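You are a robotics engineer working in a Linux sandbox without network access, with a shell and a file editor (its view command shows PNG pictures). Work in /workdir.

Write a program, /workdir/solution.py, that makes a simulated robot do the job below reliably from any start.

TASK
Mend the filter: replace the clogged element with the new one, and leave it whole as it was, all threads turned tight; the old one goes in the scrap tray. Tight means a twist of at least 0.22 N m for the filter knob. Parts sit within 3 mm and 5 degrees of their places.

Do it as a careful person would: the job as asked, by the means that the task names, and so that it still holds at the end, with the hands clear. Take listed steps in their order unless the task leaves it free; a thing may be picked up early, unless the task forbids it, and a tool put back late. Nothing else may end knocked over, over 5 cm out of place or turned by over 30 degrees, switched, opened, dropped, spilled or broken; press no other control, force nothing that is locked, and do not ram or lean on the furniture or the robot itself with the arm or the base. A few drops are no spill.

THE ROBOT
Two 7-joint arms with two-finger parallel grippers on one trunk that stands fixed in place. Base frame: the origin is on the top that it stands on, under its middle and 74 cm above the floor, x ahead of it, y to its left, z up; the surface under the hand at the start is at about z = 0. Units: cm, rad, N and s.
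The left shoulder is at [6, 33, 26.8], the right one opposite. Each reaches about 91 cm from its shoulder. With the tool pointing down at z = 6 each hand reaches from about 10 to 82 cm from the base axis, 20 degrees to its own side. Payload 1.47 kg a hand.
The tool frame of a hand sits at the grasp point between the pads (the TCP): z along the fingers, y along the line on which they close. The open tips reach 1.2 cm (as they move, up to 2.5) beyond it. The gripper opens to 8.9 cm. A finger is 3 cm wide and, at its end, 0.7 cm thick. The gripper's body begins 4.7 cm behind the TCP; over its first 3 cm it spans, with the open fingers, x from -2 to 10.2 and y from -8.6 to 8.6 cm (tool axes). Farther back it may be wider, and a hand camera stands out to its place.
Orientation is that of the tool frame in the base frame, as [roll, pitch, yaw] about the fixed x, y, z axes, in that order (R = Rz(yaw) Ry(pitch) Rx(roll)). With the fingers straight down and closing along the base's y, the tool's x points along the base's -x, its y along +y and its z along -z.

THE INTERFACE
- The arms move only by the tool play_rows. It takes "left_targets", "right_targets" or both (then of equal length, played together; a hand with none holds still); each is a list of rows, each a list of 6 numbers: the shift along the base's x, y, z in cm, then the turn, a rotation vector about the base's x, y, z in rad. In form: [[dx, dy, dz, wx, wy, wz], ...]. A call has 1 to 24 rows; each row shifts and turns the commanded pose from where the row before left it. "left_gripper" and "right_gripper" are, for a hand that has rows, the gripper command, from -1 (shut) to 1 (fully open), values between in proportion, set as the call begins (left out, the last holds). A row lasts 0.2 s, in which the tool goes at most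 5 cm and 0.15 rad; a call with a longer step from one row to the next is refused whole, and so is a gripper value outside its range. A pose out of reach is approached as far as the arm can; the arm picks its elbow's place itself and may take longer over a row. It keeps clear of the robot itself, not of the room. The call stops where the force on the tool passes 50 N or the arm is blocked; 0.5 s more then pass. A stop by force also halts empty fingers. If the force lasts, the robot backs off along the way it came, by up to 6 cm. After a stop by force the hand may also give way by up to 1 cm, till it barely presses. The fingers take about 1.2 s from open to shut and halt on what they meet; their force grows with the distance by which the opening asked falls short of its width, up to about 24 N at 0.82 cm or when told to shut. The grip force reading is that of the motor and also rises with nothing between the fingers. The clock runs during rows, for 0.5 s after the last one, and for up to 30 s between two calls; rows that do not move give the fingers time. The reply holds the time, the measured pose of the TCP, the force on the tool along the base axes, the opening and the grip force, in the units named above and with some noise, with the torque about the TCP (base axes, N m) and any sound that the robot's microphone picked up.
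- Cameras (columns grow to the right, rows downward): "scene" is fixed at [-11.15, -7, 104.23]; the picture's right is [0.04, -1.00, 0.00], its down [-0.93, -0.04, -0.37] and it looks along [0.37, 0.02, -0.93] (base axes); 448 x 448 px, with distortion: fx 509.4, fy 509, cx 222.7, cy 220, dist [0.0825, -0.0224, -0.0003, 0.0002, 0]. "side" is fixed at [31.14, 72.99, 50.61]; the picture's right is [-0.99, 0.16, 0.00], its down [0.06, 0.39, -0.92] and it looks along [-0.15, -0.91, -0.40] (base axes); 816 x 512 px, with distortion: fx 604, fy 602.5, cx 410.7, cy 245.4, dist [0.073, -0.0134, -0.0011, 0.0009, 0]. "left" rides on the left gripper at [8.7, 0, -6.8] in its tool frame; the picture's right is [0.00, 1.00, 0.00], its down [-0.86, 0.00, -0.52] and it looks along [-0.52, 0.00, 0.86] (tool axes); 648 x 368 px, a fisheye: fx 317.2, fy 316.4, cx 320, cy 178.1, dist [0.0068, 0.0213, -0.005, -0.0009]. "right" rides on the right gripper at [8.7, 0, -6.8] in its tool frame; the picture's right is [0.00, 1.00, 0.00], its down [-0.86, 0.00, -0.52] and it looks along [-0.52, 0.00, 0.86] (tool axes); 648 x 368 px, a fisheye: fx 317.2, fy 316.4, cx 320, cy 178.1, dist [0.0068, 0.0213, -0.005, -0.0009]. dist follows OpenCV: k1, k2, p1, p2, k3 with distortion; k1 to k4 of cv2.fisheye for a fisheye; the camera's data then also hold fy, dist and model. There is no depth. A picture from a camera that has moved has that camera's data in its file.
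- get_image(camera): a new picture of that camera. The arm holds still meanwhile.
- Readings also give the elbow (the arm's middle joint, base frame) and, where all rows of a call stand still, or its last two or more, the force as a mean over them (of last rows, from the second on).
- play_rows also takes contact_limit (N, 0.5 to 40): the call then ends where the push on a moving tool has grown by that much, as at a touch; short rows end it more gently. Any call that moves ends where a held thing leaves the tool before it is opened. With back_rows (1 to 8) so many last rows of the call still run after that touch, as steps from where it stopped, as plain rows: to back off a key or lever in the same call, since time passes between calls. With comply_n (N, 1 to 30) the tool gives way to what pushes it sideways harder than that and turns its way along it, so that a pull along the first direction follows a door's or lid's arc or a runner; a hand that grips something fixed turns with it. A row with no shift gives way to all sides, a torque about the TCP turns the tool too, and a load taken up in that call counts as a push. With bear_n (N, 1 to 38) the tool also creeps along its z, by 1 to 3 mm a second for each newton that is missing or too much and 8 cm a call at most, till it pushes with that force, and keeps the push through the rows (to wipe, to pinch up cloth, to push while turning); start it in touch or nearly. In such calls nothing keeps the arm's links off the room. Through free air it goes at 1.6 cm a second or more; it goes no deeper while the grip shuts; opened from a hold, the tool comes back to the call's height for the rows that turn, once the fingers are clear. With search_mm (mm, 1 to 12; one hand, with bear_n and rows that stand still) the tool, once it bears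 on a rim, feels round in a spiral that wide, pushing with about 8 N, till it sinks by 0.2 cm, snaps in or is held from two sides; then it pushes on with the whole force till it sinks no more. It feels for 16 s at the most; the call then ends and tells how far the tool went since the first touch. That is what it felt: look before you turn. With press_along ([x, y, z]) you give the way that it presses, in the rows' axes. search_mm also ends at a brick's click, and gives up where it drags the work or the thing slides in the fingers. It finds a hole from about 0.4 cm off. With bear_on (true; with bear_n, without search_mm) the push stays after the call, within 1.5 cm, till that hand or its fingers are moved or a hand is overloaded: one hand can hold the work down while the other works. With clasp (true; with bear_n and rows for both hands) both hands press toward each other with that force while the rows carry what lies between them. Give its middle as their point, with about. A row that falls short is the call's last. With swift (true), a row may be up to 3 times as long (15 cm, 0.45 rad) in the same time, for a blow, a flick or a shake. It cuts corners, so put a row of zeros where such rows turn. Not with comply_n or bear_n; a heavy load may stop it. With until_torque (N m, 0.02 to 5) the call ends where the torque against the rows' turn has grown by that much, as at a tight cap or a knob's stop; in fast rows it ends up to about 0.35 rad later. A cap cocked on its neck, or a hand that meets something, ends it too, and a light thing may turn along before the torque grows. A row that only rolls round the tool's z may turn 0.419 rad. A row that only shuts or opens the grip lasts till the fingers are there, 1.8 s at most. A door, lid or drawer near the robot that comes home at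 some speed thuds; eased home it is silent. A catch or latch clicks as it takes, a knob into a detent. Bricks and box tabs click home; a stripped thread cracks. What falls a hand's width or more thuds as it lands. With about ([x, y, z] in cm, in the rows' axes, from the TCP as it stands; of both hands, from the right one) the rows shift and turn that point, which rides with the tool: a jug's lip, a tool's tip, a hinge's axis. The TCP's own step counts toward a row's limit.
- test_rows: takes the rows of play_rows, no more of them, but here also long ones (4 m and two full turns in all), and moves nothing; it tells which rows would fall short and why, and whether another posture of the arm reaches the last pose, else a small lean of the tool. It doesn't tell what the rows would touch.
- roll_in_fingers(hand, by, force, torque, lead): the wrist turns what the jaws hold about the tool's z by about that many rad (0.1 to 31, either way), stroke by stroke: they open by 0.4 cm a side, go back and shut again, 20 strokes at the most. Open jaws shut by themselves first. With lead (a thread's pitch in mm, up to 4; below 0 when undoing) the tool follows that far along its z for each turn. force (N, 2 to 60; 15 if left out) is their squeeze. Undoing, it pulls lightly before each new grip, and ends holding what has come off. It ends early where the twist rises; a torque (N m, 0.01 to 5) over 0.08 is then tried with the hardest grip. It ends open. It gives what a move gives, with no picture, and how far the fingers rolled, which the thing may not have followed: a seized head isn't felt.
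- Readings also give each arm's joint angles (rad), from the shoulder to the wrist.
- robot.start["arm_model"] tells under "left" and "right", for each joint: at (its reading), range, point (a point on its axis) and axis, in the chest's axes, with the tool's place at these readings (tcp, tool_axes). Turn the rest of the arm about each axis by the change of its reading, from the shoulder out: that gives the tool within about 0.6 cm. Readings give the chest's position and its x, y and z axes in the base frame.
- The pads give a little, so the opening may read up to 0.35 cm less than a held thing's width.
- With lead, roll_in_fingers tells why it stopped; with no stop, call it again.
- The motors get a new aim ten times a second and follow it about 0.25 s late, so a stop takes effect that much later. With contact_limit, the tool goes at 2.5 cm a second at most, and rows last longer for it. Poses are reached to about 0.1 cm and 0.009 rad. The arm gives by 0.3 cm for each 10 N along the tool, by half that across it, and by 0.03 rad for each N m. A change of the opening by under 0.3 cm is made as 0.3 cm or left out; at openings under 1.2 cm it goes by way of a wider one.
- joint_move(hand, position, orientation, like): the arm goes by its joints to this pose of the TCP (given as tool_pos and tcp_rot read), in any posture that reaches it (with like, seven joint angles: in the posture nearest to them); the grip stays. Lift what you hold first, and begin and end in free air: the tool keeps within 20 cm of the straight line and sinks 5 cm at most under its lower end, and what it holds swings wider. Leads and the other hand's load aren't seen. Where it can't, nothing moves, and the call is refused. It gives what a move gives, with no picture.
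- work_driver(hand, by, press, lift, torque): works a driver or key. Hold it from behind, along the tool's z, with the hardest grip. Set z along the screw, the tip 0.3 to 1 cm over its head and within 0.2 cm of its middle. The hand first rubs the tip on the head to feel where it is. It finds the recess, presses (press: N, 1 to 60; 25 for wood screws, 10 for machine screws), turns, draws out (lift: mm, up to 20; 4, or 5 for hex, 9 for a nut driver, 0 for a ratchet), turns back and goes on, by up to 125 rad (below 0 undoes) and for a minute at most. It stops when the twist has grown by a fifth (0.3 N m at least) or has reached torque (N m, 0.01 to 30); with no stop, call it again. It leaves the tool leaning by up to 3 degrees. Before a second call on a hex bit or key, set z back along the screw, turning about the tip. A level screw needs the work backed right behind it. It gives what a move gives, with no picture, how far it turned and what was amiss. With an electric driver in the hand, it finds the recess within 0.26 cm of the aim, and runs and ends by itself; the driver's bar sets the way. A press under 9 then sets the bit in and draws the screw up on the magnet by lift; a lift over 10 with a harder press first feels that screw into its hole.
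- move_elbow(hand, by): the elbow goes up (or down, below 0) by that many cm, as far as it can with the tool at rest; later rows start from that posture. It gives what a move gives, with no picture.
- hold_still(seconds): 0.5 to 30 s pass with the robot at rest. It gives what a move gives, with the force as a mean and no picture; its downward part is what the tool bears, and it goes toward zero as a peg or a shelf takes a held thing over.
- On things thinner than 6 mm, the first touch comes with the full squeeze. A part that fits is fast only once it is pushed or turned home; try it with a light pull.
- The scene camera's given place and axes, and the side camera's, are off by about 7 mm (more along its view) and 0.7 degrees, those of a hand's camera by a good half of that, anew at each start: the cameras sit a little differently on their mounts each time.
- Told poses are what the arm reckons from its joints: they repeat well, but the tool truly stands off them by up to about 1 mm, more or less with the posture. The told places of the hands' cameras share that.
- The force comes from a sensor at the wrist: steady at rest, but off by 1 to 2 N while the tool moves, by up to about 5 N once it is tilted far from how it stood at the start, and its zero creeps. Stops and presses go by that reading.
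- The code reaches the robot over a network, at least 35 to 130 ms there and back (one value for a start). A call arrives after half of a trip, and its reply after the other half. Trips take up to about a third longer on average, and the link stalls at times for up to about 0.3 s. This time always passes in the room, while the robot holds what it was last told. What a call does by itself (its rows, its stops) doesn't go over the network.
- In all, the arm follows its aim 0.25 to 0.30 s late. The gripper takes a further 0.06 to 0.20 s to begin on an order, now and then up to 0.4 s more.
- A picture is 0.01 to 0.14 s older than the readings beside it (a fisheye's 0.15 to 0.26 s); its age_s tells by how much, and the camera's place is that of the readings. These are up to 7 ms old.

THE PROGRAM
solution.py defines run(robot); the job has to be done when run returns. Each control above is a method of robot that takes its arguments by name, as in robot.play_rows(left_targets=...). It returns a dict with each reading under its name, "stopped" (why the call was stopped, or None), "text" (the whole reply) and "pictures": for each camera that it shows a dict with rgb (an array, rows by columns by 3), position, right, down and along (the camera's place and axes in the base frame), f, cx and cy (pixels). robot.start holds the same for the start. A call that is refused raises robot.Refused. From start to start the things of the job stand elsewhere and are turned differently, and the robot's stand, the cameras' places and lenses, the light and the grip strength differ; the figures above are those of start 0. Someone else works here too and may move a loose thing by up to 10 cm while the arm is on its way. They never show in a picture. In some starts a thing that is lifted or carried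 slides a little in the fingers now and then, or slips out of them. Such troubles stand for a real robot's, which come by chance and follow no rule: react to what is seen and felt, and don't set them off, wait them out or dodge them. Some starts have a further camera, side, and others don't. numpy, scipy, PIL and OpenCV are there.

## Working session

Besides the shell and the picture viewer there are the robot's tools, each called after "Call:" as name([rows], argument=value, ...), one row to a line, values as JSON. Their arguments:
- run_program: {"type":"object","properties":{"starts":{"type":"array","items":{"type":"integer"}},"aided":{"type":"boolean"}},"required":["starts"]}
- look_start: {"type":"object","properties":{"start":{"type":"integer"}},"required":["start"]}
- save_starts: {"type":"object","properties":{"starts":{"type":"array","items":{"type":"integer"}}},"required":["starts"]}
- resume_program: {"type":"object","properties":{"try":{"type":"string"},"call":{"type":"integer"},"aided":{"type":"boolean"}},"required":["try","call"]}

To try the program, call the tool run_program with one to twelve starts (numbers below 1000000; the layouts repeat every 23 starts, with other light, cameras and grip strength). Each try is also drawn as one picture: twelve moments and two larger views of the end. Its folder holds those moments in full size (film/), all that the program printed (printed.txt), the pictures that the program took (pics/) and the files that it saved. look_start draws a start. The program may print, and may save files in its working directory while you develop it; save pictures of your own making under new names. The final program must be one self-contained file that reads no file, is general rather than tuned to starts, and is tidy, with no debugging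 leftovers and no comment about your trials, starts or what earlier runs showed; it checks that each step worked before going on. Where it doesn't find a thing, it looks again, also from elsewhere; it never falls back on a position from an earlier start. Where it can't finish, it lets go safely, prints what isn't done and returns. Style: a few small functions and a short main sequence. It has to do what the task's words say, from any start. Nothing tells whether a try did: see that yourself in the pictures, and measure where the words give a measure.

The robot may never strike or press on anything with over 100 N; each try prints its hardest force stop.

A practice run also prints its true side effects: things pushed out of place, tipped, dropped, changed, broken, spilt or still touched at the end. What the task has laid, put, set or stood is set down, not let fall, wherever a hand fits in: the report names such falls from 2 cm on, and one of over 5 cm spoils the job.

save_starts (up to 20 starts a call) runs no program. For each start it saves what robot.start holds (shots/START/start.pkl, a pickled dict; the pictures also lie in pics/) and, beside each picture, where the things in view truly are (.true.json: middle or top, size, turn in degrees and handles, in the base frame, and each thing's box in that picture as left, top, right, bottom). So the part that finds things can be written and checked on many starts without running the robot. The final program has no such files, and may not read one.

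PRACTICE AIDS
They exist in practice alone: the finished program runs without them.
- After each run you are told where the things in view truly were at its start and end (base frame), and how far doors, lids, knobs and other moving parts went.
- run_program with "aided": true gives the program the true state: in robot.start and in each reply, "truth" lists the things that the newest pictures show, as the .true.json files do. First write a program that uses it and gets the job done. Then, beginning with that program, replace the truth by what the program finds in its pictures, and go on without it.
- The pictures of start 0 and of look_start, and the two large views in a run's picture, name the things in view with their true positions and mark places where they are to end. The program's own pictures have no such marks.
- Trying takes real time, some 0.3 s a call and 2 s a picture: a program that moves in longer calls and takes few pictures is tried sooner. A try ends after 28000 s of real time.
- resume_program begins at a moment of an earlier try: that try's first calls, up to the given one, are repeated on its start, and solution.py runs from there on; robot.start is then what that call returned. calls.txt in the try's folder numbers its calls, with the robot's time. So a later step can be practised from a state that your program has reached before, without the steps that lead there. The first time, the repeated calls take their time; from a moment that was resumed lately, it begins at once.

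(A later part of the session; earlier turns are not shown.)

```bash
cd /workdir; wc -l src.py; sed -n 1,430p src.py
```

```text
830 src.py
"""Replace the clogged element of the vacuum filter.

The left hand takes off knob, hood and plate and later builds the filter up again; the right hand
carries the old element to the scrap tray. Parts are found by matching their outlines in the hand
cameras' pictures, and are set down and fitted by touch. Units are cm, rad and N.

A part's pose is (x, y, z of its foot, yaw, tilt, roll). A hand's pose is (x, y, z, yaw, lean),
where yaw points to the side of its camera and a positive lean lowers that side.
"""
from contextlib import suppress
from dataclasses import dataclass, replace
from itertools import compress, cycle, product

import cv2
import numpy as np
from numpy import pi
from numpy.linalg import norm
from scipy import ndimage
from scipy.optimize import least_squares
from scipy.spatial.transform import Rotation

TIGHT = 0.38             # N m at the knob, well over the 0.22 asked for
LEAD = 0.125 / (2 * pi)  # of the knob's thread, per rad
STROKES = 11             # half turns from the thread's bite to tight
BITE = -0.26             # a wing that bites at this angle ends as it stood
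ROD = 13.3               # z of the top of the filter's rod
HOVER = 21               # TCP height that clears all but the leaflet
TIPS = 2.3               # the half open fingers' reach beyond the TCP
LOOKOUTS = np.array([[x, y, 34, yaw, 0] for x, y, yaw in
                     [(32, 14, 0), (38, -2, 0), (28, -8, -pi / 2), (36, 30, -pi / 2), (36, 34, 0), (28, 48, pi / 2)]])
OFFSETS = [(0, 0, 0, 0, 0), (-3, -8, 0, -0.5, 0), (5, 6, 0, 0.5, 0)]  # of one round of lookouts from the next
YAWS = np.arange(32) * pi / 16
LEAN = 0.5               # at which the camera still clears the table
LEVELS = np.array([0, 3, 6, 9, 12, 15, 18])
STILL = [0] * 6
CELL = 0.5
GRID = np.moveaxis(np.mgrid[-10:75:CELL, -70:70:CELL], 0, -1)


class Mishap(Exception):
    """A step did not go as meant."""


# ---- Shapes ----

def ring(radius, z, count=36):
    angle = np.linspace(0, 2 * pi, count, endpoint=False)
    return np.c_[radius * np.cos(angle), radius * np.sin(angle), np.full(count, z)]


def cylinder(radius, foot, top):
    return np.r_[ring(radius, foot), ring(radius, top)]


def block(width, length, foot, top, fillet):
    corners = [[x * (width / 2 - fillet), y * (length / 2 - fillet), z]
               for x in (-1, 1) for y in (-1, 1) for z in (foot + fillet, top - fillet)]
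    ball = np.vstack([ring(fillet * np.cos(a), fillet * np.sin(a), 12) for a in np.linspace(-1.5, 1.5, 7)])
    return (np.array(corners)[:, None] + ball).reshape(-1, 3)


@dataclass(eq=False)
class Part:
    name: str
    colour: str
    patch: tuple  # of that colour: its radius, and its height above the foot
    solids: list  # convex pieces, as points
    rims: list    # (radius, z) of the circles on its upper faces and, at z = 0, on its foot
    rests: list   # (tilt, roll) in which it can lie when it does not stand
    sides: int    # from which it can be gripped when it lies
    width: float  # between the fingers
    grasp: float  # TCP above its foot when it stands
    waist: float  # where along its axis it is gripped when it lies
    seat: float   # z of its foot in the filter
    ledge: float  # above its foot, where half open fingers bear on it


KNOB = Part("knob", "drab", (0.8, 2.2), [block(1.3, 4.4, 1.2, 3.0, 0.3), cylinder(1.0, 0, 1.3)], [],
            [(1.78, 0), (pi, 0), (0.8, pi / 2), (pi / 2, pi / 2)],
            sides=32, width=1.3, grasp=3.8, waist=2.4, seat=12.5, ledge=3.0)
HOOD = Part("hood", "glass", (2, 4), [cylinder(4.2, 0, 7.05), cylinder(1.8, 7, 9.05)],
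            [(1.8, 9.05), (0.48, 9.05)], [(0.3, 0), (pi / 2, 0), (2.58, 0), (pi, 0)],
            sides=2, width=3.6, grasp=10.25, waist=10.05, seat=3.4, ledge=7.6)
PLATE = Part("plate", "grey", (1.2, 0.4), [cylinder(2.7, 0, 0.3), cylinder(1.1, 0, 1.6)],
             [(0.48, 1.6), (2.7, 0.3), (0.48, 0), (2.7, 0)], [(0.35, 0), (1, 0), (2.46, 0), (pi, 0)],
             sides=32, width=2.2, grasp=2.9, waist=0.15, seat=8.9, ledge=0.3)
NEW = Part("new element", "blue", (1.2, 4.1), [cylinder(2.8, 0, 5.5)], [(1.17, 5.5), (1.17, 0)],
           [(0.3, 0), (pi / 2, 0)], sides=4, width=5.6, grasp=5.4, waist=3.6, seat=3.4, ledge=5.5)
OLD = replace(NEW, name="old element", colour="sooty")

# Fingers, linkage, camera and wrist, in the tool frame.
GRIPPER = np.vstack([*product((-1.5, 0, 1.5), (-5, 5), [1.5]), *product((-3, 0, 3), (-9, -6, 6, 9), [-3]),
                     *product((4, 7, 10, 13), (-3, 0, 3), [-4.5]),
                     ring(5, -10, 8), ring(5, -16, 8), ring(7, -22, 12), ring(10, -28, 12)])


def wrap(angle, middle=0, period=2 * pi):
    return middle + (angle - middle + period / 2) % period - period / 2


def at(pose, z):
    return np.array([*pose[:2], z, *pose[3:]])


def eased(pose):
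    return np.array([*pose[:4], np.clip(pose[4], -LEAN, LEAN)])


def drawn_back(pose, z):
    """The hand pose, moved back along the tool until it is at least that high."""
    yaw, lean = pose[3:]
    return pose + max(z - pose[2], 0) * np.array([*np.tan(lean) * np.array([np.cos(yaw), np.sin(yaw)]), 1, 0, 0])


def frames(poses):
    return Rotation.from_euler("xyz", np.c_[np.full(len(poses), pi), poses[:, :2:-1]])


def carried(points, poses):
    """Points of the tool frame at each of the hand poses."""
    return points @ frames(poses).inv().as_matrix() + poses[:, None, :3]


def placed(points, pose):
    return Rotation.from_euler("zyz", pose[:2:-1]).apply(points) + pose[:3]


def body(part, pose):
    return placed(np.vstack(part.solids), pose)


def footprint(part, pose, margin):
    points = body(part, pose)[:, :2]
    return ((GRID > points.min(0) - margin) & (GRID < points.max(0) + margin)).all(2)


def resting(part, place, yaw, tilt, roll):
    """The pose of a part whose patch of colour is over the place and whose lowest point is level with it."""
    pose = np.array([0, 0, 0, yaw, tilt, roll])
    pose[:3] = np.subtract(place, [*placed([0, 0, part.patch[1]], pose)[:2], body(part, pose)[:, 2].min()])
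    return pose


def grips(part, pose):
    """Hand poses that grip the part, what they cost, and their rightings.

    A righting is the lean at which to set the part down, and how far the hand is then turned from its next grip.
    """
    yaw, tilt = pose[3:5]
    lying = tilt > 0.7
    turns = YAWS[::len(YAWS) // part.sides] if lying and tilt != pi else YAWS
    turns, leans = np.array(list(product(turns, (0, LEAN, -LEAN)))).T
    waist = part.waist if tilt < 2 else min(part.waist, 1)
    x, y, z = placed([0, 0, waist], pose) + [0, 0, 1.3] if lying else placed([0, 0, part.grasp], pose)
    poses = np.c_[np.tile([x, y, max(z, PLATE.grasp)], (len(turns), 1)), yaw + turns, leans]
    upright = leans - wrap(np.arctan2(np.sin(tilt) * np.cos(turns), np.cos(tilt)), 0.5)
    righting = upright.clip(-1.35 if part is PLATE else -1.05, LEAN)
    askew = abs(upright - righting) + abs(np.arcsin(np.sin(tilt) * np.sin(turns)))
    futile = (askew > 0.65) & (tilt < 2)
    if part is KNOB and not tilt % pi:
        askew += 1.5 * abs(np.cos(turns))
    if part is HOOD and lying and tilt < 2:
        askew += 5 * (leans * np.cos(turns) < 0)  # the gripper would meet its shoulder
    costs = (4 if tilt else 40) * abs(leans) + 5 * abs(righting) + 15 * askew
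    return poses, costs, np.c_[turns * futile, np.where(futile, leans, righting)]


# ---- Seeing ----

def blur(plan, size):
    return ndimage.gaussian_filter(plan, size / CELL)


class View:
    """A hand camera's picture, with its colours told apart from the table's tint, and its edges."""

    def __init__(self, picture, error, tint):
        self.picture, self.error = picture, error
        rgb = picture["rgb"].astype(np.float32)
        self.linear = cv2.GaussianBlur(rgb ** 2, (0, 0), 1) / (2 * np.median(rgb))
        log = np.log(cv2.GaussianBlur(rgb, (0, 0), 1) + 5)
        light, hue = log.mean(2), -np.diff(log, axis=2)
        if tint is None:
            below = (self.plan(np.ones_like(light), 0) > 0) & (norm(GRID - picture["position"][:2], axis=2) < 25)
            tint = np.median(self.plan(hue, 0)[below], axis=0)
        self.tint = tint
        red, yellow = np.moveaxis(hue - tint, 2, 0)
        table = (abs(red) < 0.035) & (abs(yellow) < 0.06)
        light -= np.median(light[table])
        grey = (abs(red + 0.08) < 0.06) & (abs(yellow + 0.17) < 0.08)
        dark = (light < -0.5) & (abs(red + 0.05) < 0.13) & (abs(yellow + 0.22) < 0.18)
        blue = (red < -0.25) & (yellow < -0.42)
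        slate = (abs(red + 0.15) < 0.08) & (abs(yellow + 0.29) < 0.06)
        table = ndimage.binary_erosion(table & (light > -0.5), iterations=2)
        self.masks = dict(table=table, grey=grey & ~dark, drab=grey | dark, blue=blue, red=red > 0.25,
                          glass=(abs(red + 0.07) < 0.045) & (abs(yellow + 0.03) < 0.08) & (abs(light + 0.35) < 0.25),
                          green=(red < -0.3) & (yellow > -0.35),
                          sooty=(dark | slate) & (cv2.blur(blue * 1.0, (81, 81)) < 0.01))
        down, across = np.gradient(cv2.GaussianBlur(np.dstack([light, 2 * red, 2 * yellow]), (0, 0), 1), axis=(0, 1))
        slope = across + 1j * down
        self.edges = np.pad((slope ** 2).sum(2) / ((abs(slope) ** 2).sum(2) + 0.012 ** 2), (0, 1))

    def project(self, points, error=None):
        """Pixels of points; error is the camera's shift and turn on its mount."""
        camera, error = self.picture, self.error if error is None else error
        axes = np.array([camera["right"], camera["down"], camera["along"]])
        ray = ((points - camera["position"]) @ axes.T - error[:3]) @ Rotation.from_rotvec(error[3:]).as_matrix()
        off = np.hypot(ray[..., 0], ray[..., 1]) + 1e-9
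        angle = np.minimum(np.arctan2(off, ray[..., 2]), 1.5)
        scale = angle * np.polyval([*camera["dist"][::-1], 1], angle ** 2) / off
        return ray[..., :2] * scale[..., None] * [camera["f"], camera["fy"]] + [camera["cx"], camera["cy"]]

    def plan(self, image, z):
        """The image as it lies on the grid at that height."""
        pixels = self.project(np.dstack([GRID, np.full(GRID.shape[:2], z)]))
        return cv2.remap(image.astype(np.float32), pixels.astype(np.float32), None, cv2.INTER_LINEAR)

    def patches(self, colour, z, size):
        """How much each cell of the grid looks like a patch of that colour and size near the table."""
        plan = self.plan(self.masks[colour], z)
        strength = np.maximum(blur(plan, size) - 1.2 * blur(plan, 3 * size), 0)
        return strength * (blur(self.plan(self.masks["table"], z), 3 * size) > 0.03) * (GRID[..., 0] > -5)

    def tray(self):
        """The middle of the red tray, or None."""
        red = (self.plan(self.masks["red"], 2.5) > 0.5).astype(np.uint8)
        for contour in cv2.findContours(red, cv2.RETR_EXTERNAL, cv2.CHAIN_APPROX_SIMPLE)[0]:
            (column, row), size, _ = cv2.minAreaRect(contour)
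            if 10 < min(size) * CELL and max(size) * CELL < 21:
                return GRID[round(row), round(column)]

    def outline(self, part, pose):
        """Points on the part's visible edges, and their normals in the picture as complex numbers."""
        pixels = [self.project(placed(solid, pose)).astype(np.float32) for solid in part.solids]
        hulls = [cv2.convexHull(p, returnPoints=False)[:, 0] for p in pixels]
        loops = [(solid[hull], [p[h] for p, h in zip(pixels, hulls) if h is not hull])
                 for solid, hull in zip(part.solids, hulls)]
        for radius, z in part.rims:
            middle, above = placed([[0, 0, z], [0, 0, 2 * z - 0.1]], pose)
            if (above - middle) @ (self.picture["position"] - middle) > 0:
                loops.append((ring(radius, z), []))
        points, normals = [], []
        for loop, covers in loops:
            loop = np.r_[loop, loop[:1]]
            length = np.r_[0, np.cumsum(norm(np.diff(self.project(placed(loop, pose)), axis=0), axis=1))]
            steps = np.linspace(0, length[-1], int(np.clip(length[-1] / 3, 16, 50)), endpoint=False)
            dots = np.column_stack([np.interp(steps, length, column) for column in loop.T])
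            uv = self.project(placed(dots, pose))
            along = (np.roll(uv, -1, 0) - np.roll(uv, 1, 0)) @ [1, 1j]
            shown = [all(cv2.pointPolygonTest(cover, tuple(p), False) < 0 for cover in covers) for p in uv]
            points.append(dots[shown])
            normals.append(1j * np.exp(1j * np.angle(along[shown])))
        return np.vstack(points), np.hstack(normals)

    def slide(self, part, pose, reach):
        """The best level shift of the outline within reach: its score (1 at best) and the pose."""
        points, normals = self.outline(part, pose)
        points = placed(points, pose)
        middle = points.mean(0)
        step = norm(middle - self.picture["position"]) / 140
        count = int(reach / step)
        shifts = np.mgrid[-count:count + 1, -count:count + 1, 0:1].reshape(3, -1).T * step
        pixels = self.project(points) + (self.project(middle + shifts) - self.project(middle))[:, None]
        u, v = np.rint(pixels).astype(int).clip(-1, np.array(self.edges.shape[::-1]) - 1).T
        scores = (normals.conj() ** 2 @ self.edges[v, u]).real / len(points)
        return scores.max(), pose + [*shifts[scores.argmax()], 0, 0, 0]

    def snap(self, part, pose, reach):
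        """A function that gives the outline's distances from the best edges within reach (pixels)."""
        points, normals = self.outline(part, pose)
        normals = np.c_[normals.real, normals.imag]
        steps = np.arange(-reach - 1, reach + 1.1, 0.25)
        lines = self.project(placed(points, pose))[:, None] + steps[:, None] * normals[:, None]
        profile = cv2.remap(self.linear, lines.astype(np.float32), None, cv2.INTER_LINEAR,
                            borderMode=cv2.BORDER_REPLICATE)
        change = profile[:, 8:] - profile[:, :-8]
        contrast = norm(np.dstack([change.mean(2), 2 * np.diff(change, axis=2)]), axis=2)
        best = contrast.argmax(1)
        weight = np.minimum(contrast.max(1) / 15, 1) * (best > 0) * (best < contrast.shape[1] - 1)
        edge = lines[np.arange(len(best)), best + 4]
        return lambda pose, error=None: ((self.project(placed(points, pose), error) - edge) * normals).sum(1) * weight

    def guess(self, part, place, rest, reach):
        """The pose within reach of the place that suits that way of resting best."""
        count = 3 * norm(np.ptp(np.vstack(part.solids), axis=0)) if rest[0] % pi or part is KNOB else 1
        tries = [self.slide(part, resting(part, place, yaw, *rest), reach) for yaw in np.arange(0, 2 * pi, 2 * pi / count)]
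        return refine([self], part, max(tries, key=lambda found: found[0])[1])


def sightings(views, colour, z, size):
    """The likeliest places of a patch of colour at that height, each with the views that show it best."""
    strengths = np.array([view.patches(colour, z, size) for view in views])
    total = strengths.sum(0)
    peaks = np.argwhere((total == ndimage.maximum_filter(total, 9)) & (total > 0.1))
    for row, column in sorted(peaks, key=lambda peak: -total[tuple(peak)])[:8]:
        for index in np.argsort(-strengths[:, row, column])[:3]:
            yield GRID[row, column], views[index]


def candidates(views, part):
    """Poses in which the part may rest on the table."""
    for rest in [(0, 0), *part.rests]:
        z = placed([0, 0, part.patch[1]], resting(part, (0, 0, 0), 0, *rest))[2]
        for place, view in sightings(views, part.colour, z, part.patch[0]):
            yield view.guess(part, (*place, 0), rest, 2.5)


def refine(views, part, pose, free=None):
    """The pose after fitting its free entries (place and yaw, if none are named) to the edges."""
    free = np.eye(6)[free or ([0, 1, 3] if part is KNOB or pose[4] % pi else [0, 1])]
    for reach in (5, 3, 2):
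        misfits = [view.snap(part, pose, reach) for view in views]
        fit = least_squares(lambda d: np.hstack([d, *(misfit(pose + d @ free) for misfit in misfits)]),
                            np.zeros(len(free)), loss="cauchy", f_scale=0.7)
        pose = pose + fit.x @ free
    return pose


def support(views, part, pose, slack=0.7):
    """How well each of the views bears the pose out."""
    return np.array([max(view.slide(part, pose, slack)[0] - 0.4, 0) for view in views])


def calibrated(views, part, pose):
    """The part's pose, fitted together with the camera's error, which the views take on."""
    error, free = views[0].error, np.eye(6)[[0, 1, 3]]
    for reach in (2.0, 0.4):
        misfits = [view.snap(part, refine([view], part, view.slide(part, pose, reach)[1]), 2) for view in views]
        fit = least_squares(lambda v: np.hstack([v[2:] / [1, 0.1, 0.1, 0.2, 0.0015, 0.0015, 0.0015],
                                                 *(misfit(pose + v[:3] @ free, v[3:]) for misfit in misfits)]),
                            np.r_[0, 0, 0, error], loss="soft_l1", x_scale=[1, 1, 0.3, 1, 1, 1, 0.05, 0.05, 0.05])
        pose, error = pose + fit.x[:3] @ free, fit.x[3:]
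        for view in views:
            view.error = error
    return pose


# ---- Moving ----

class Hand:
    """One arm. Its twist is its yaw from the line that leads out from its shoulder."""

    def __init__(self, robot, side):
        self.robot, self.side, self.reply = robot, side, robot.start
        self.sign = 1 if side == "left" else -1
        self.shoulder = np.array(robot.start["arm_model"][side]["point"][0][:2])
        self.offsets = cycle(OFFSETS)
        self.error, self.tint = np.zeros(6), None
        self.held, self.load = 0, None  # what it holds: its width, and its points in the tool frame

    def read(self, name):
        return np.array(self.reply[f"{self.side}_{name}"])

    @property
    def pose(self):
        return np.array([*self.read("tool_pos"), *self.read("tcp_rot")[:0:-1]])

    @property
    def twist(self):
        return wrap(self.polar(self.pose)[3], self.sign * self.read("joint angles")[6])

    def polar(self, poses):
        """Radius and azimuth from the shoulder, z, twist and lean."""
        x, y, z, yaw, lean = np.transpose(poses)
        offset = x - self.shoulder[0] + 1j * (y - self.shoulder[1])
        return np.array([abs(offset), np.angle(offset), z, wrap(yaw - np.angle(offset)), lean])

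    def arc(self, stops, count):
        """The hand's pose, and so many more to each stop in turn, on arcs round the shoulder."""
        corners = self.polar([self.pose, *stops])
        corners[3, 0] = self.twist
        steps = np.arange(count * len(stops) + 1) / count
        radius, azimuth, z, twist, lean = (np.interp(steps, range(len(c)), c) for c in corners)
        x, y = self.shoulder[:, None] + radius * [np.cos(azimuth), np.sin(azimuth)]
        return np.c_[x, y, z, azimuth + twist, lean]

    def rows(self, path):
        before = Rotation.concatenate([Rotation.from_euler("xyz", self.read("tcp_rot")), frames(path[1:])])[:-1]
        return np.c_[np.diff(path[:, :3], axis=0), (frames(path[1:]) * before.inv()).as_rotvec()]

    def path(self, pose, step):
        """The arc to the pose in steps that are no longer than that."""
        rows = self.rows(self.arc([pose], 8))
        count = 8 * max(norm(rows[:, :3], axis=1).max() / step, norm(rows[:, 3:], axis=1).max() / 0.13)
        return self.arc([pose], int(count) + 1)

    def route(self, pose):
        """Up, across and down to the pose; the hand leans far only on the spot."""
        up, over = (at(end, max(end[2], HOVER)) for end in (self.pose, pose))
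        return [up, eased(over), over, pose]

    def can_follow(self, path):
        rows = self.rows(path[np.linspace(0, len(path) - 1, 25).round().astype(int)])
        return "every row is in reach" in self.robot.test_rows(**{f"{self.side}_targets": rows.tolist()})["text"]

    def reaches(self, pose):
        return self.can_follow(self.arc(self.route(at(pose, pose[2] - 1.5)), 6))

    def lookouts(self):
        """Poses from which to view the table; each round is from somewhat elsewhere."""
        return filter(self.reaches, (LOOKOUTS + next(self.offsets)) * [1, self.sign, 1, self.sign, 1])

    def play(self, rows, **options):
        """Play the rows; tells whether a limit among the options ended them."""
        for first in range(0, len(rows), 24):
            targets = {f"{self.side}_targets": np.array(rows[first:first + 24], float).tolist()}
            self.reply = self.robot.play_rows(**targets, **options)
            stopped = self.reply["stopped"]
            if self.read("opening") < self.held - 0.6 or "left the tool" in self.reply["text"]:
                self.held = 0
                raise Mishap("it slipped out of the fingers")
            if stopped and not options:
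                raise Mishap(stopped)
            if stopped:
                return True
        return False

    def follow(self, path, **options):
        stopped = self.play(self.rows(path), **options)
        if not stopped and norm(self.pose[:3] - path[-1, :3]) > 1:
            raise Mishap("the arm fell short")
        return stopped

    def move(self, pose, step=3, **options):
        return self.follow(self.path(pose, step), **options)

    def lower(self, pose):
        if pose[2] < self.pose[2] - 0.3 and self.move(pose, contact_limit=8):
            raise Mishap("something is in the way")
```

```bash
cd /workdir; sed -n 431,900p src.py
```

```text
    def travel(self, pose):
        for stop in self.route(pose)[:-1]:
            if abs(self.rows(self.arc([stop], 1)) / [0.2, 0.2, 0.2, 0.02, 0.02, 0.02]).max() > 1:
                self.move(stop)
        self.lower(pose)

    def rise(self, **options):
        up = at(self.pose, max(self.pose[2], HOVER))
        return self.move(up, **options) or self.move(eased(up), **options)

    def touch(self, pose):
        return self.move(pose, step=0.15, contact_limit=2.5)

    def turn(self, angle, lead=0.0, **options):
        count = int(abs(angle) / 0.3) + 1
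        return self.play([[0, 0, lead * angle / count, 0, 0, angle / count]] * count, **options)

    def shut(self):
        self.play([STILL], **{f"{self.side}_gripper": -1})
        if self.read("opening") < 1:
            raise Mishap("the fingers missed it")
        self.held = self.read("opening")

    def open(self, command=1):
        self.held = 0
        self.play([STILL], **{f"{self.side}_gripper": command})

    def feel(self, z):
        """How much higher than z the half open fingers come to bear."""
        self.open()
        self.move(at(self.pose, z + TIPS + 1.5))
        self.open(0)
        self.touch(at(self.pose, z + TIPS - 1))
        excess = self.pose[2] - z - TIPS
        self.move(at(self.pose, z + TIPS + 1.5))
        self.release()
        return excess

    def let_go(self):
        """Lower what it holds until that is borne, open and rise."""
        if self.held:
            self.touch(at(self.pose, 2))
        self.release()

    def release(self):
        self.open()
        self.rise()

    def raise_elbow(self):
        with suppress(self.robot.Refused):
            self.reply = self.robot.move_elbow(hand=self.side, by=30)

    def back_off(self):
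        """Rise; keep what it holds unless that is fast."""
        self.raise_elbow()
        if not self.held or self.rise(contact_limit=12):
            self.release()

    def stow(self):
        self.travel(np.array([30, 44 * self.sign, 34, 0, 0]))


# ---- The knob's thread ----

def comes_up(hand):
    """Whether the knob follows a light pull."""
    free = hand.pose[2] + 0.3
    for steps in range(1, 8):
        hand.play([[0, 0, 0.15, 0, 0, 0], STILL])
        if hand.pose[2] > free or hand.read("force")[2] < -4:
            break
    risen = hand.pose[2] > free
    hand.play([[0, 0, -0.15, 0, 0, 0]] * steps)
    return risen


def regrip(hand, point, twist):
    """Take the wing again, by half turns as near to that twist as may be."""
    hand.open()
    hand.turn(wrap(hand.twist, twist, pi) - hand.twist)
    hand.move(np.array([*point, hand.pose[3], 0]))
    hand.shut()


def unscrew(hand, point):
    for _ in range(STROKES + 6):
        angle = max(pi / 2 - hand.twist, 0)
        hand.turn(angle, LEAD)
        point = point + [0, 0, LEAD * angle]
        if comes_up(hand):
            return
        regrip(hand, point, -1)
    raise Mishap("it does not come off")


def torque(hand):
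    hand.play([STILL])
    return hand.read("torque")[2]


def tighten(hand):
    for _ in range(20):
        hand.turn(-0.04)
        if np.mean([torque(hand) for _ in range(4)]) > TIGHT:
            return True
    return False


# ---- The job ----

class Job:
    def __init__(self, robot):
        self.left, self.right = Hand(robot, "left"), Hand(robot, "right")
        self.clear = 0                # how often the first views saw the table through each cell of each level
        self.poses = {}               # of the parts whose places are known
        self.sought = []              # poses at which the present part was sought since it was last held
        self.chosen = []              # hand poses chosen since a part was last taken or set down
        self.axis = self.wing = None  # the filter's, and the yaw of its knob
        self.tray = None              # its middle

    def look(self, hand, pose=None):
        if pose is not None:
            hand.travel(pose)
        view = View(hand.robot.get_image(camera=hand.side)["pictures"][hand.side], hand.error, hand.tint)
        hand.tint = view.tint
        if self.axis is None:
            self.clear += np.array([view.plan(view.masks["table"], z) > 0.9 for z in LEVELS])
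        return view

    def seat(self, part):
        return np.array([*self.axis, part.seat, self.wing, 0, 0])

    def heights(self):
        """How high things stand on the grid; where the table was never seen behind them, they count as tall."""
        heights = ndimage.grey_opening(np.where(self.clear.T >= 2, LEVELS, 30.0).min(2).T, 3)
        heights[(norm(GRID - self.axis, axis=2) < 9) & (heights > 0)] = 4.5
        heights[norm(GRID - self.axis, axis=2) < 1.5] = ROD
        if self.tray is not None:
            heights[(abs(GRID - self.tray) < 10).all(2)] = 4
        for part, pose in self.poses.items():
            heights = np.maximum(heights, footprint(part, pose, 0.5) * body(part, pose)[:, 2].max())
        return heights

    def tops(self, points, margin=0):
        """How high things stand within the margin round each of the points."""
        heights = ndimage.maximum_filter(self.heights(), 1 + int(2 * margin / CELL))
        return ndimage.map_coordinates(heights, (points[..., :2] - GRID[0, 0]).T / CELL, order=0, mode="nearest").T

    def awkwardness(self, hand, poses):
        """What each hand pose costs for its twist, and for bringing the gripper near to things or the shoulder."""
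        points = carried(GRIPPER, poses)
        cramp = np.maximum(26 - norm(points[:, -12:, :2].mean(1) - hand.shoulder, axis=1), 0)
        depths = sum((self.tops(points, margin) - points[..., 2]).clip(0, 2).sum(1) for margin in (0, 1, 2.5))
        return abs(hand.polar(poses)[3]) + 2 * cramp + depths

    def choose(self, hand, poses, costs):
        """The index of the hand pose in reach that costs least, is not awkward and has not just failed."""
        costs = costs + self.awkwardness(hand, poses)
        for failed in self.chosen:
            costs += 30 * (norm(poses[:, :2] - failed[:2], axis=1) < 5) * (abs(wrap(poses[:, 3] - failed[3])) < 1.3)
        for index in np.argsort(costs)[:300]:
            if abs(hand.polar(poses[index])[3]) < 3 and hand.reaches(poses[index]):
                self.chosen.append(poses[index])
                return index
        raise Mishap("it is out of reach")

    def calibrate(self, hand, part, pose):
        """Look at the part on the filter from both sides to learn its pose and the camera's error."""
        azimuth = hand.polar([*pose[:3], 0, 0])[1]
        for turn in (pi / 2, pi / 3):
            views = [self.look(hand, np.array([*pose[:2], z, azimuth + side * turn, 0]))
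                     for side, z in ((1, 26), (1, 19), (-1, 19), (-1, 26))]
            pose = calibrated(views, part, pose)
            if min(view.slide(part, pose, 0)[0] for view in views) > 0.55:
                hand.error = views[0].error
                return pose
        raise Mishap(f"the {part.name} is not clearly seen")

    def survey(self, hand):
        return [self.look(hand, lookout) for lookout in hand.lookouts()]

    def search(self, hand, part):
        """Look for the part on the filter and on the table; places where it was sought in vain count for less."""
        views, seat = self.survey(hand), self.seat(part)
        hanging = [view.guess(part, seat[:3], (tilt, 0), 2.5) for view in views for tilt in (0, 0.25, 0.5)]
        loose = [pose for pose in candidates(views, part)
                 if norm(pose[:2] - hand.shoulder) > 9.5 and np.median(self.tops(body(part, pose))) < LEVELS[-1]]
        pose = max([seat, *hanging, *loose], key=lambda pose: (support(views, part, pose).sum() + 0.1)
                   * 0.75 ** sum(norm(pose[:2] - sought[:2]) < 4 for sought in self.sought))
        views = [*compress(views, support(views, part, pose))]
        if pose[4] % pi and part is not KNOB:
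            pose = refine(views, part, pose, [0, 1, 2, 3, 4])
            pose[2] -= min(body(part, pose)[:, 2].min(), 0)
        return refine(views, part, pose)

    def confirm(self, hand, part, pose):
        """The part's pose as seen from nearby; after failures a poorer match will do."""
        view = self.look(hand)
        pose = refine([view], part, view.slide(part, pose, 1.5)[1])
        if view.slide(part, pose, 0)[0] < (0.48 if pose[4] else 0.6) - 0.04 * min(len(self.sought), 4):
            raise Mishap("it is no longer where it was")
        return pose

    def take(self, hand, part, pose):
        """Grip the part. Tells the grip's turn and the lean that rights the part, or None if it is held squarely."""
        self.sought.append(pose)
        mounted = norm(pose[:2] - self.axis) < 2.5 and abs(pose[4]) < 0.2
        if mounted:
            pose = np.array([*self.axis, max(pose[2], part.seat), pose[3], 0, 0])
        poses, costs, rightings = grips(part, pose)
        index = self.choose(hand, poses, costs * (100 if mounted else 1))
        for height in (HOVER, 0):
            hand.travel(drawn_back(grips(part, pose)[0][index], height))
            if not mounted:
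                pose = self.confirm(hand, part, pose)
        grip = grips(part, pose)[0][index]
        hand.move(grip)
        hand.shut()
        hand.load = frames(grip[None]).apply(body(part, pose) - grip[:3], inverse=True)
        if mounted and part is KNOB:
            unscrew(hand, grip[:3])
        self.sought, self.chosen = [], []
        return rightings[index] if pose[4] or grip[4] or not -0.5 < hand.held - part.width < 0.3 else None

    def carry(self, hand, pose):
        """Take the load to over that hand pose, no higher than it takes to clear what is on the way."""
        path = hand.path(at(pose, hand.pose[2]), 2)
        points = carried(np.vstack([GRIPPER, *(hand.load * [share, share, 1] for share in (0, 0.5, 1))]), path)
        ceiling = np.maximum(path[:, 2] - points[..., 2].min(1) + ROD + 2, HOVER)
        needed = np.minimum(path[:, 2] + (self.tops(points, 2) - points[..., 2]).max(1) + 2, ceiling)
        steps = np.arange(len(path))
        path[:, 2] = (needed - 3 * abs(steps - steps[:, None])).max(1)
        if not hand.can_follow(np.vstack([hand.pose, path])):
            path[:, 2] = path[:, 2].clip(HOVER)
        if hand.move(path[0], contact_limit=15):
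            raise Mishap("it is held fast")
        hand.follow(path)

    def set_down(self, hand, pose):
        """Carry the load to that place and lower it until it is borne; after failures, with more care."""
        self.carry(hand, eased(pose))
        above = at(pose, pose[2] + 1 + len(self.chosen) - carried(hand.load, pose[None])[..., 2].min())
        if pose[4] >= -LEAN:
            hand.lower(above)
        else:
            hand.raise_elbow()
            hand.travel(above)
        if not hand.touch(at(pose, 1.5)):
            raise Mishap("nothing bears it")
        self.chosen = []
        hand.release()

    def put_aside(self, hand, part, righting=None):
        """Set the part down on free table: as it stands, or righted and placed so as to be easily taken again."""
        turn, lean = (0, 0) if righting is None else righting
        room, space = (ndimage.distance_transform_edt(self.heights() <= z)[::4, ::4] * CELL for z in (0, ROD))
        spots = GRID[::4, ::4]
        radius = norm(spots - hand.shoulder, axis=2)
        free = (room > 5) & (radius > 24) & (radius < 54) & (spots[..., 0] > 15) & (abs(spots[..., 1]) < 51)
        free &= hand.sign * (spots[..., 1] - self.axis[1]) > 10
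        costs = 3 * np.maximum(8.5 - room, 0) + 0.3 * norm(spots - hand.pose[:2], axis=2)
        costs += (0.5 if righting is None else 1.5) * np.maximum(16 - space, 0) + abs(lean) * np.maximum(14 - room, 0)
        yaws = YAWS[8::16] if lean < -LEAN else YAWS[::2]
        poses = np.array([[*spot, part.grasp, yaw, lean] for spot in spots[free] for yaw in yaws])
        costs = np.repeat(costs[free], len(yaws))
        if righting is not None:
            costs += 2 * self.awkwardness(hand, poses + [0, 0, 0, -turn, LEAN - lean])
        pose = poses[self.choose(hand, poses, costs)]
        self.set_down(hand, pose)
        if righting is None:
            self.poses[part] = np.array([*pose[:2], 0, pose[3] + pi / 2, 0, 0])
        return True

    def find_tray(self, hand):
        for _ in OFFSETS:
            middles = [middle for middle in map(View.tray, self.survey(hand)) if middle is not None]
            if middles:
                self.tray = self.look(hand, np.array([*np.median(middles, axis=0), HOVER + 3, 0, 0])).tray()
            if self.tray is not None:
                return
        raise Mishap("the tray is not seen")

    def put_in_tray(self, hand, part):
        """Set the part down near the tray's middle, and look whether the tray is still round it."""
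        poses = np.array([[*self.tray + [out, 0], part.grasp, yaw, hand.pose[4]] for out in range(4) for yaw in YAWS])
        pose = eased(poses[self.choose(hand, poses, 5 * poses[:, 0])])
        self.set_down(hand, pose)
        self.tray = self.look(hand, np.array([*pose[:2], HOVER + 3, 0, 0])).tray()
        if self.tray is None:
            self.find_tray(hand)
        return norm(self.tray - pose[:2]) < 4.5

    def fit(self, hand, part):
        """Lower the part over the rod and feel how it sits; if askew, a grip from another side squares it."""
        home = part.seat + part.grasp
        poses = np.array([[*self.axis, home, yaw, 0] for yaw in YAWS])
        pose = at(poses[self.choose(hand, poses, 0)], ROD + 2 + part.grasp)
        self.carry(hand, pose)
        hand.lower(pose)
        for _ in range(3):
            hand.touch(at(hand.pose, home - 1.2))
            for margin in (0.25, 2):
                if hand.pose[2] > home + margin:
                    hand.play([STILL] * 2, bear_n=5, search_mm=6)
            if hand.pose[2] > home + 2:
                raise Mishap("it does not go over the rod")
            excess = hand.feel(part.seat + part.ledge)
            if abs(excess) < 0.3:
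                self.poses[part], self.chosen = self.seat(part), []
                return True
            self.chosen = [hand.pose]
            self.take(hand, part, self.seat(part) + [0, 0, excess, 0, 0, 0])
            hand.move(at(hand.pose, hand.pose[2] + 1))
        return False

    def screw_on(self, hand, part):
        """Set the knob on the rod and turn it until it is tight, which has to take the whole thread."""
        start = np.array([*self.axis, HOVER, self.wing + pi / 2 + BITE, 0])
        start[3] = wrap(start[3], hand.polar(start)[1] + 1, pi)
        self.carry(hand, start)
        hand.touch(at(start, part.seat + part.grasp))
        point = np.array([*self.axis, hand.pose[2]])
        for stroke in range(STROKES + 6):
            angle = -2 - hand.twist
            if hand.turn(angle, LEAD, until_torque=0.12) and tighten(hand):
                hand.release()
                return stroke >= STROKES - 2
            point = point + [0, 0, LEAD * angle]
            if stroke == 0 and comes_up(hand):
                return False
            regrip(hand, point, 1)
        raise Mishap("it does not get tight")

    def bring(self, hand, part, deliver):
        """Take the part and deliver it; one that sits badly in the fingers is set down and taken anew."""
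        righting = None
        for attempt in range(20):
            try:
                if attempt:
                    hand.back_off()
                if hand.held:
                    self.put_aside(hand, part, righting)
                pose, righting = self.poses.pop(part) if part in self.poses else self.search(hand, part), None
                if part is OLD and norm(pose[:2] - self.tray) < 6:
                    return
                righting = self.take(hand, part, pose)
                if righting is not None and part is not OLD:
                    self.put_aside(hand, part, righting)
                elif deliver(hand, part):
                    return
            except Mishap as mishap:
                print(f"The {part.name}: {mishap}.")
        raise Mishap(f"the {part.name} could not be brought to its place")

    def find_filter(self):
        self.right.stow()
        for _ in OFFSETS:
            views = self.survey(self.left)
            poses = [view.guess(KNOB, (*place, KNOB.seat), (0, 0), 5) for place, view in sightings(views, "green", 2, 4)]
            scores = [support(views, KNOB, pose, 1.2).sum() for pose in poses]
            if max(scores, default=0) > 0.7:
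                pose = self.calibrate(self.left, KNOB, poses[np.argmax(scores)])
                self.axis, self.wing = pose[:2], pose[3]
                self.poses = {part: self.seat(part) for part in (OLD, PLATE, HOOD, KNOB)}
                return
        raise Mishap("the filter is not seen")

    def open_filter(self):
        for part in (KNOB, HOOD, PLATE):
            self.bring(self.left, part, self.put_aside)
        self.left.stow()

    def scrap_old_element(self):
        self.find_tray(self.right)
        self.calibrate(self.right, OLD, self.seat(OLD))
        self.bring(self.right, OLD, self.put_in_tray)
        self.right.stow()

    def fit_new_element(self):
        self.bring(self.left, NEW, self.fit)

    def close_filter(self):
        for part in (PLATE, HOOD):
            self.bring(self.left, part, self.fit)
        self.bring(self.left, KNOB, self.screw_on)
        self.left.stow()


def run(robot):
    job = Job(robot)
    steps = [job.find_filter, job.open_filter, job.scrap_old_element, job.fit_new_element, job.close_filter]
    try:
        while steps:
            steps[0]()
            steps.pop(0)
    except (Mishap, robot.Refused) as trouble:
        print(f"Stopped: {trouble}. Not done: {', '.join(step.__name__.replace('_', ' ') for step in steps)}.")
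        for hand in (job.left, job.right):
            with suppress(Mishap, robot.Refused):
                hand.let_go()
```

```bash
cd /workdir; cat dev/build.py dev/hook.py; cat dev/fits.py; ls runs | tail -30; cat solution.py | tail -40
```

```text
import sys
inject=open(sys.argv[1]).read() if len(sys.argv)>1 else ''
open('solution.py','w').write(open('src.py').read()+open('dev/hook.py').read().replace('#INJECT',inject))


# ======== dev hook (never in the final program) ========
import pickle, resource, time, traceback
np.set_printoptions(suppress=True, precision=2, linewidth=200)
LOG, TRUTH, STATE = [], {}, dict(t=0, tag='')
NAMES = {KNOB: 'filter knob', HOOD: 'filter hood', PLATE: 'hold-down plate', NEW: 'new element', OLD: 'clogged element'}
_print, F = print, None
def print(*a): _print(f"{STATE['t']:.0f}", *a, file=F, flush=True)
def note(r):
    STATE['t'] = r.get('t', STATE['t'])
    for t in r.get('truth') or []: TRUTH[t['name']] = t
    extra = [l for l in r['text'].split('\n') if not l.startswith(('t:', 'left_', 'right_', 'chest', 'taken', 'head', 'truth')) and 'joints allow' not in l and (l not in STATE.setdefault('said', set()) or not l.startswith(('hardest', 'stops so'))) and 'as was asked' not in l]
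    STATE.setdefault('said', set()).update(extra)
    if extra: print('   >>', [e[:110] for e in extra])
class Spy:
    def __init__(s, robot): s.robot, s.start, s.Refused, s.tests = robot, robot.start, robot.Refused, 0
    def play_rows(s, **k):
        r = s.robot.play_rows(**k); note(r); return r
    def move_elbow(s, **k):
        r = s.robot.move_elbow(**k); note(r); return r
    def test_rows(s, **k):
        s.tests += 1; return s.robot.test_rows(**k)
    def get_image(s, camera):
        r = s.robot.get_image(camera=camera)
        for t in r.get('truth') or []: TRUTH[t['name']] = t
        LOG.append(dict(tag=STATE['tag'], t=STATE['t'], side=camera, pic={k: v for k, v in r['pictures'][camera].items() if k != 'rgb'}, truth=r.get('truth')))
        return r
def truth(part):
    t = TRUTH.get(NAMES[part]); return t and f"truth {t['centre']} yaw {t['yaw']} tilt {t['tilt']}"
def spy(cls, name, after):
    inner = getattr(cls, name)
    def outer(self, *a, **k):
        old = STATE['tag']; STATE['tag'] = name + ''.join(' ' + x.name for x in a if isinstance(x, Part)); t0 = time.process_time()
        try: r = inner(self, *a, **k)
        finally: tag, STATE['tag'] = STATE['tag'], old
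        text = after(self, a, r)
        if text: print(tag, text, f'cpu {time.process_time() - t0:.1f}' if time.process_time() - t0 > 2 else '')
        return r
    setattr(cls, name, outer)
def mid(part, pose):
    b = body(part, pose); return (b.min(0) + b.max(0)) / 2
def after_cal(j, a, r):
    LOG[-1]['cal'] = (a[0].error, a[0].tint); return f"{r[[0, 1, 3]]} error {a[0].error[:3]} {np.degrees(a[0].error[3:])} {truth(a[1])}"
spy(Job, 'calibrate', after_cal)
spy(Job, 'search', lambda j, a, r: f"{r} mid {mid(a[1], r)} {truth(a[1])}")
spy(Job, 'confirm', lambda j, a, r: f"{r} shift {(r - a[2])[[0, 1, 3]]} {truth(a[1])}")
def after_choose(j, a, r):
    STATE.setdefault('H', []).append(j.heights().astype(np.float16)); n, a[0].robot.tests = a[0].robot.tests, 0; return f"{a[1][r]} twist {a[0].polar(a[1][r])[3]:.2f} of {len(a[1])} tests {n}"
spy(Job, 'choose', after_choose)
spy(Job, 'take', lambda j, a, r: f"{'True' if r is None else 'lean %.2f' % r[1]} held {a[0].held} at {a[0].pose}")
spy(Job, 'fit', lambda j, a, r: f"{r}")
spy(Job, 'screw_on', lambda j, a, r: f"{r} yaw {np.degrees(a[0].pose[3]):.0f} wing {np.degrees(j.wing):.0f}")
spy(Job, 'put_in_tray', lambda j, a, r: f"{r} {a[0].pose} {truth(OLD)} tray {TRUTH.get('scrap tray', {}).get('centre')}")
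spy(Hand, 'touch', lambda h, a, r: f"{r} z {h.pose[2]:.2f} to {a[0][2]:.2f}")
spy(Hand, 'feel', lambda h, a, r: f"{a[0]:.1f} excess {r:.2f}")
spy(Job, 'find_tray', lambda j, a, r: f"{j.tray} {TRUTH.get('scrap tray', {}).get('centre')}")
_f = Hand.follow
def follow(self, path, **o):
    if STATE['tag'] == 'carry' and len(path) > 2 and norm(path[0, :2] - path[-1, :2]) > 1: print('carry z', path[:, 2].round().astype(int))
    return _f(self, path, **o)
Hand.follow = follow
spy(Job, 'carry', lambda j, a, r: '')
_torque = torque
def torque(hand):
    STATE.setdefault('T', []).append(float(_torque(hand))); return STATE['T'][-1]
_comes_up = comes_up
def comes_up(hand):
    seen, play = [], hand.play
    def spy_play(rows, **o):
        r = play(rows, **o); seen.append((round(float(hand.pose[2] - z), 2), round(float(hand.read('force')[2]), 1))); return r
    z, hand.play = hand.pose[2], spy_play
    try: r = _comes_up(hand)
    finally: del hand.play
    print('pull', r, seen); return r
#INJECT
_run = run
def run(robot):
    global F
    F = open('log.txt', 'w')
    try: _run(Spy(robot))
    except Exception: print('CRASH', traceback.format_exc()); _print('CRASH')
    finally:
        print('torques', np.array(STATE.get('T', [])[-8:]), len(STATE.get('T', [])) // 4); print('END', resource.getrusage(resource.RUSAGE_SELF).ru_maxrss // 1000, 'MB')
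        pickle.dump(LOG, open('log.pkl', 'wb')); np.savez_compressed('heights.npz', np.array(STATE.get('H', [])))
import sys,re,glob
H={7.6:('new',8.8),10.6:('plate',11.8),12.45:('hood',13.65)}; R={}
for f in sorted(sum((glob.glob(f'runs/{r}_*/log.txt') for r in sys.argv[1:]),[])):
    cur=None
    for l in open(f):
        m=re.search(r'touch (\w+) z ([\d.]+) to ([\d.]+)',l)
        if m and float(m[3]) in H and cur is None: n,h=H[float(m[3])]; cur=[f'{float(m[2])-h:.2f}']; continue
        m=re.search(r'went since the first touch: \[(.*?)\]',l)
        if m and cur: cur.append('s'+m[1].split(', ')[2])
        m=re.search(r'hop .*',l)
        if m and cur: cur.append(m[0])
        m=re.search(r'excess (\S+)',l)
        if cur and (m or 'The ' in l): R.setdefault(n,[]).append(' '.join(cur)+(f'>{m[1]}' if m else '>!')); cur=None
for n,v in R.items():
    plain=[x for x in v if re.fullmatch(r'\S+>-?0.[012]\d',x)]
    print(n,len(v),'plain',len(plain),'max',max(float(x.split('>')[0]) for x in plain)); print('   ',' | '.join(x for x in v if x not in plain))
027_start50
028_start51
028_start52
028_start53
028_start54
028_start55
028_start56
028_start57
028_start58
028_start59
028_start60
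028_start61
028_start62
029_start62
030_start53
030_start62
030_start63
030_start64
030_start65
030_start66
030_start67
030_start68
030_start69
030_start70
030_start71
030_start72
031_start72
032_start70
033_start53
034_start70

    def fit_new_element(self):
        self.bring(self.left, NEW, self.fit)

    def close_filter(self):
        for part in (PLATE, HOOD):
            self.bring(self.left, part, self.fit)
        self.bring(self.left, KNOB, self.screw_on)
        self.left.stow()


def run(robot):
    job = Job(robot)
    steps = [job.find_filter, job.open_filter, job.scrap_old_element, job.fit_new_element, job.close_filter]
    try:
        while steps:
            steps[0]()
            steps.pop(0)
    except (Mishap, robot.Refused) as trouble:
        print(f"Stopped: {trouble}. Not done: {', '.join(step.__name__.replace('_', ' ') for step in steps)}.")
        for hand in (job.left, job.right):
            with suppress(Mishap, robot.Refused):
                hand.let_go()


def run(robot):
    h = Hand(robot, "left"); h.held = 3.5
    np.set_printoptions(suppress=True)
    def show(tag):
        r = robot.get_image(camera="left")
        print(tag, h.pose.round(2), h.read("tcp_rot"), h.read("force"), h.read("torque"), [(t["centre"], t["tilt"]) for t in r.get("truth") or [] if "hood" in t["name"]])
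    show("start")
    h.lower(at(h.pose, 15.3)); show("above")
    h.touch(at(h.pose, 12.45)); show("touch")
    h.play([STILL] * 2, bear_n=5, search_mm=6); show("searched")
    h.open(); show("open")
    yaw = h.pose[3]
    h.rise(); h.travel(np.array([32.27, 5.08, 14.54, yaw + pi / 2, 0])); show("turned")
    h.shut(); show("shut")
    h.move(at(h.pose, 15.5)); show("lifted")
```

```bash
cd /workdir; python dev/fits.py 028 030 2>&1 | head -120
```

```text
new 24 plain 16 max 0.22
    0.60 s0.0>0.03 | 0.61 s-0.03>0.04 | 0.31 s0.06>0.09 | 0.50 s-0.01>0.10 | 0.68 s-0.03>0.06 | 0.61 s0.04>0.07 | 0.60 s-0.6>0.06 | 0.54 s-0.03>0.08
plate 23 plain 18 max 0.06
    0.37 s-0.03>0.05 | 2.77 s-0.01>0.10 | 2.87 s-0.04>0.06 | 4.15 s-0.01>0.07 | 4.32 s-4.27>0.05
hood 43 plain 16 max 0.06
    0.88 s-0.09>0.77 | 0.61 s-0.02>0.82 | 0.57 s-0.03>0.77 | 0.52 s-0.01>0.76 | 0.57 s0.02>1.05 | 0.57 s-0.01>0.77 | 0.57 s0.01>0.79 | 0.57 s0.03>0.89 | 0.58 s0.04>0.90 | 0.57 s0.0>0.82 | 0.59 s0.0>0.81 | 0.58 s-0.03>0.78 | 0.58 s-0.01>0.80 | 0.56 s0.0>0.75 | 0.57 s0.0>0.78 | 0.57 s-0.01>0.82 | 0.58 s0.02>0.83 | 0.57 s0.01>0.82 | 0.80 s-0.75>0.04 | 0.84 s-0.77>0.03 | 0.83 s-0.76>0.00 | 0.64 s-0.03>0.00 | 0.93 s-0.04>0.89 | 0.98 s0.0>0.88 | 0.98 s-0.01>0.85 | 0.70 s-0.74>0.02 | 0.67 s-0.04>0.02
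```

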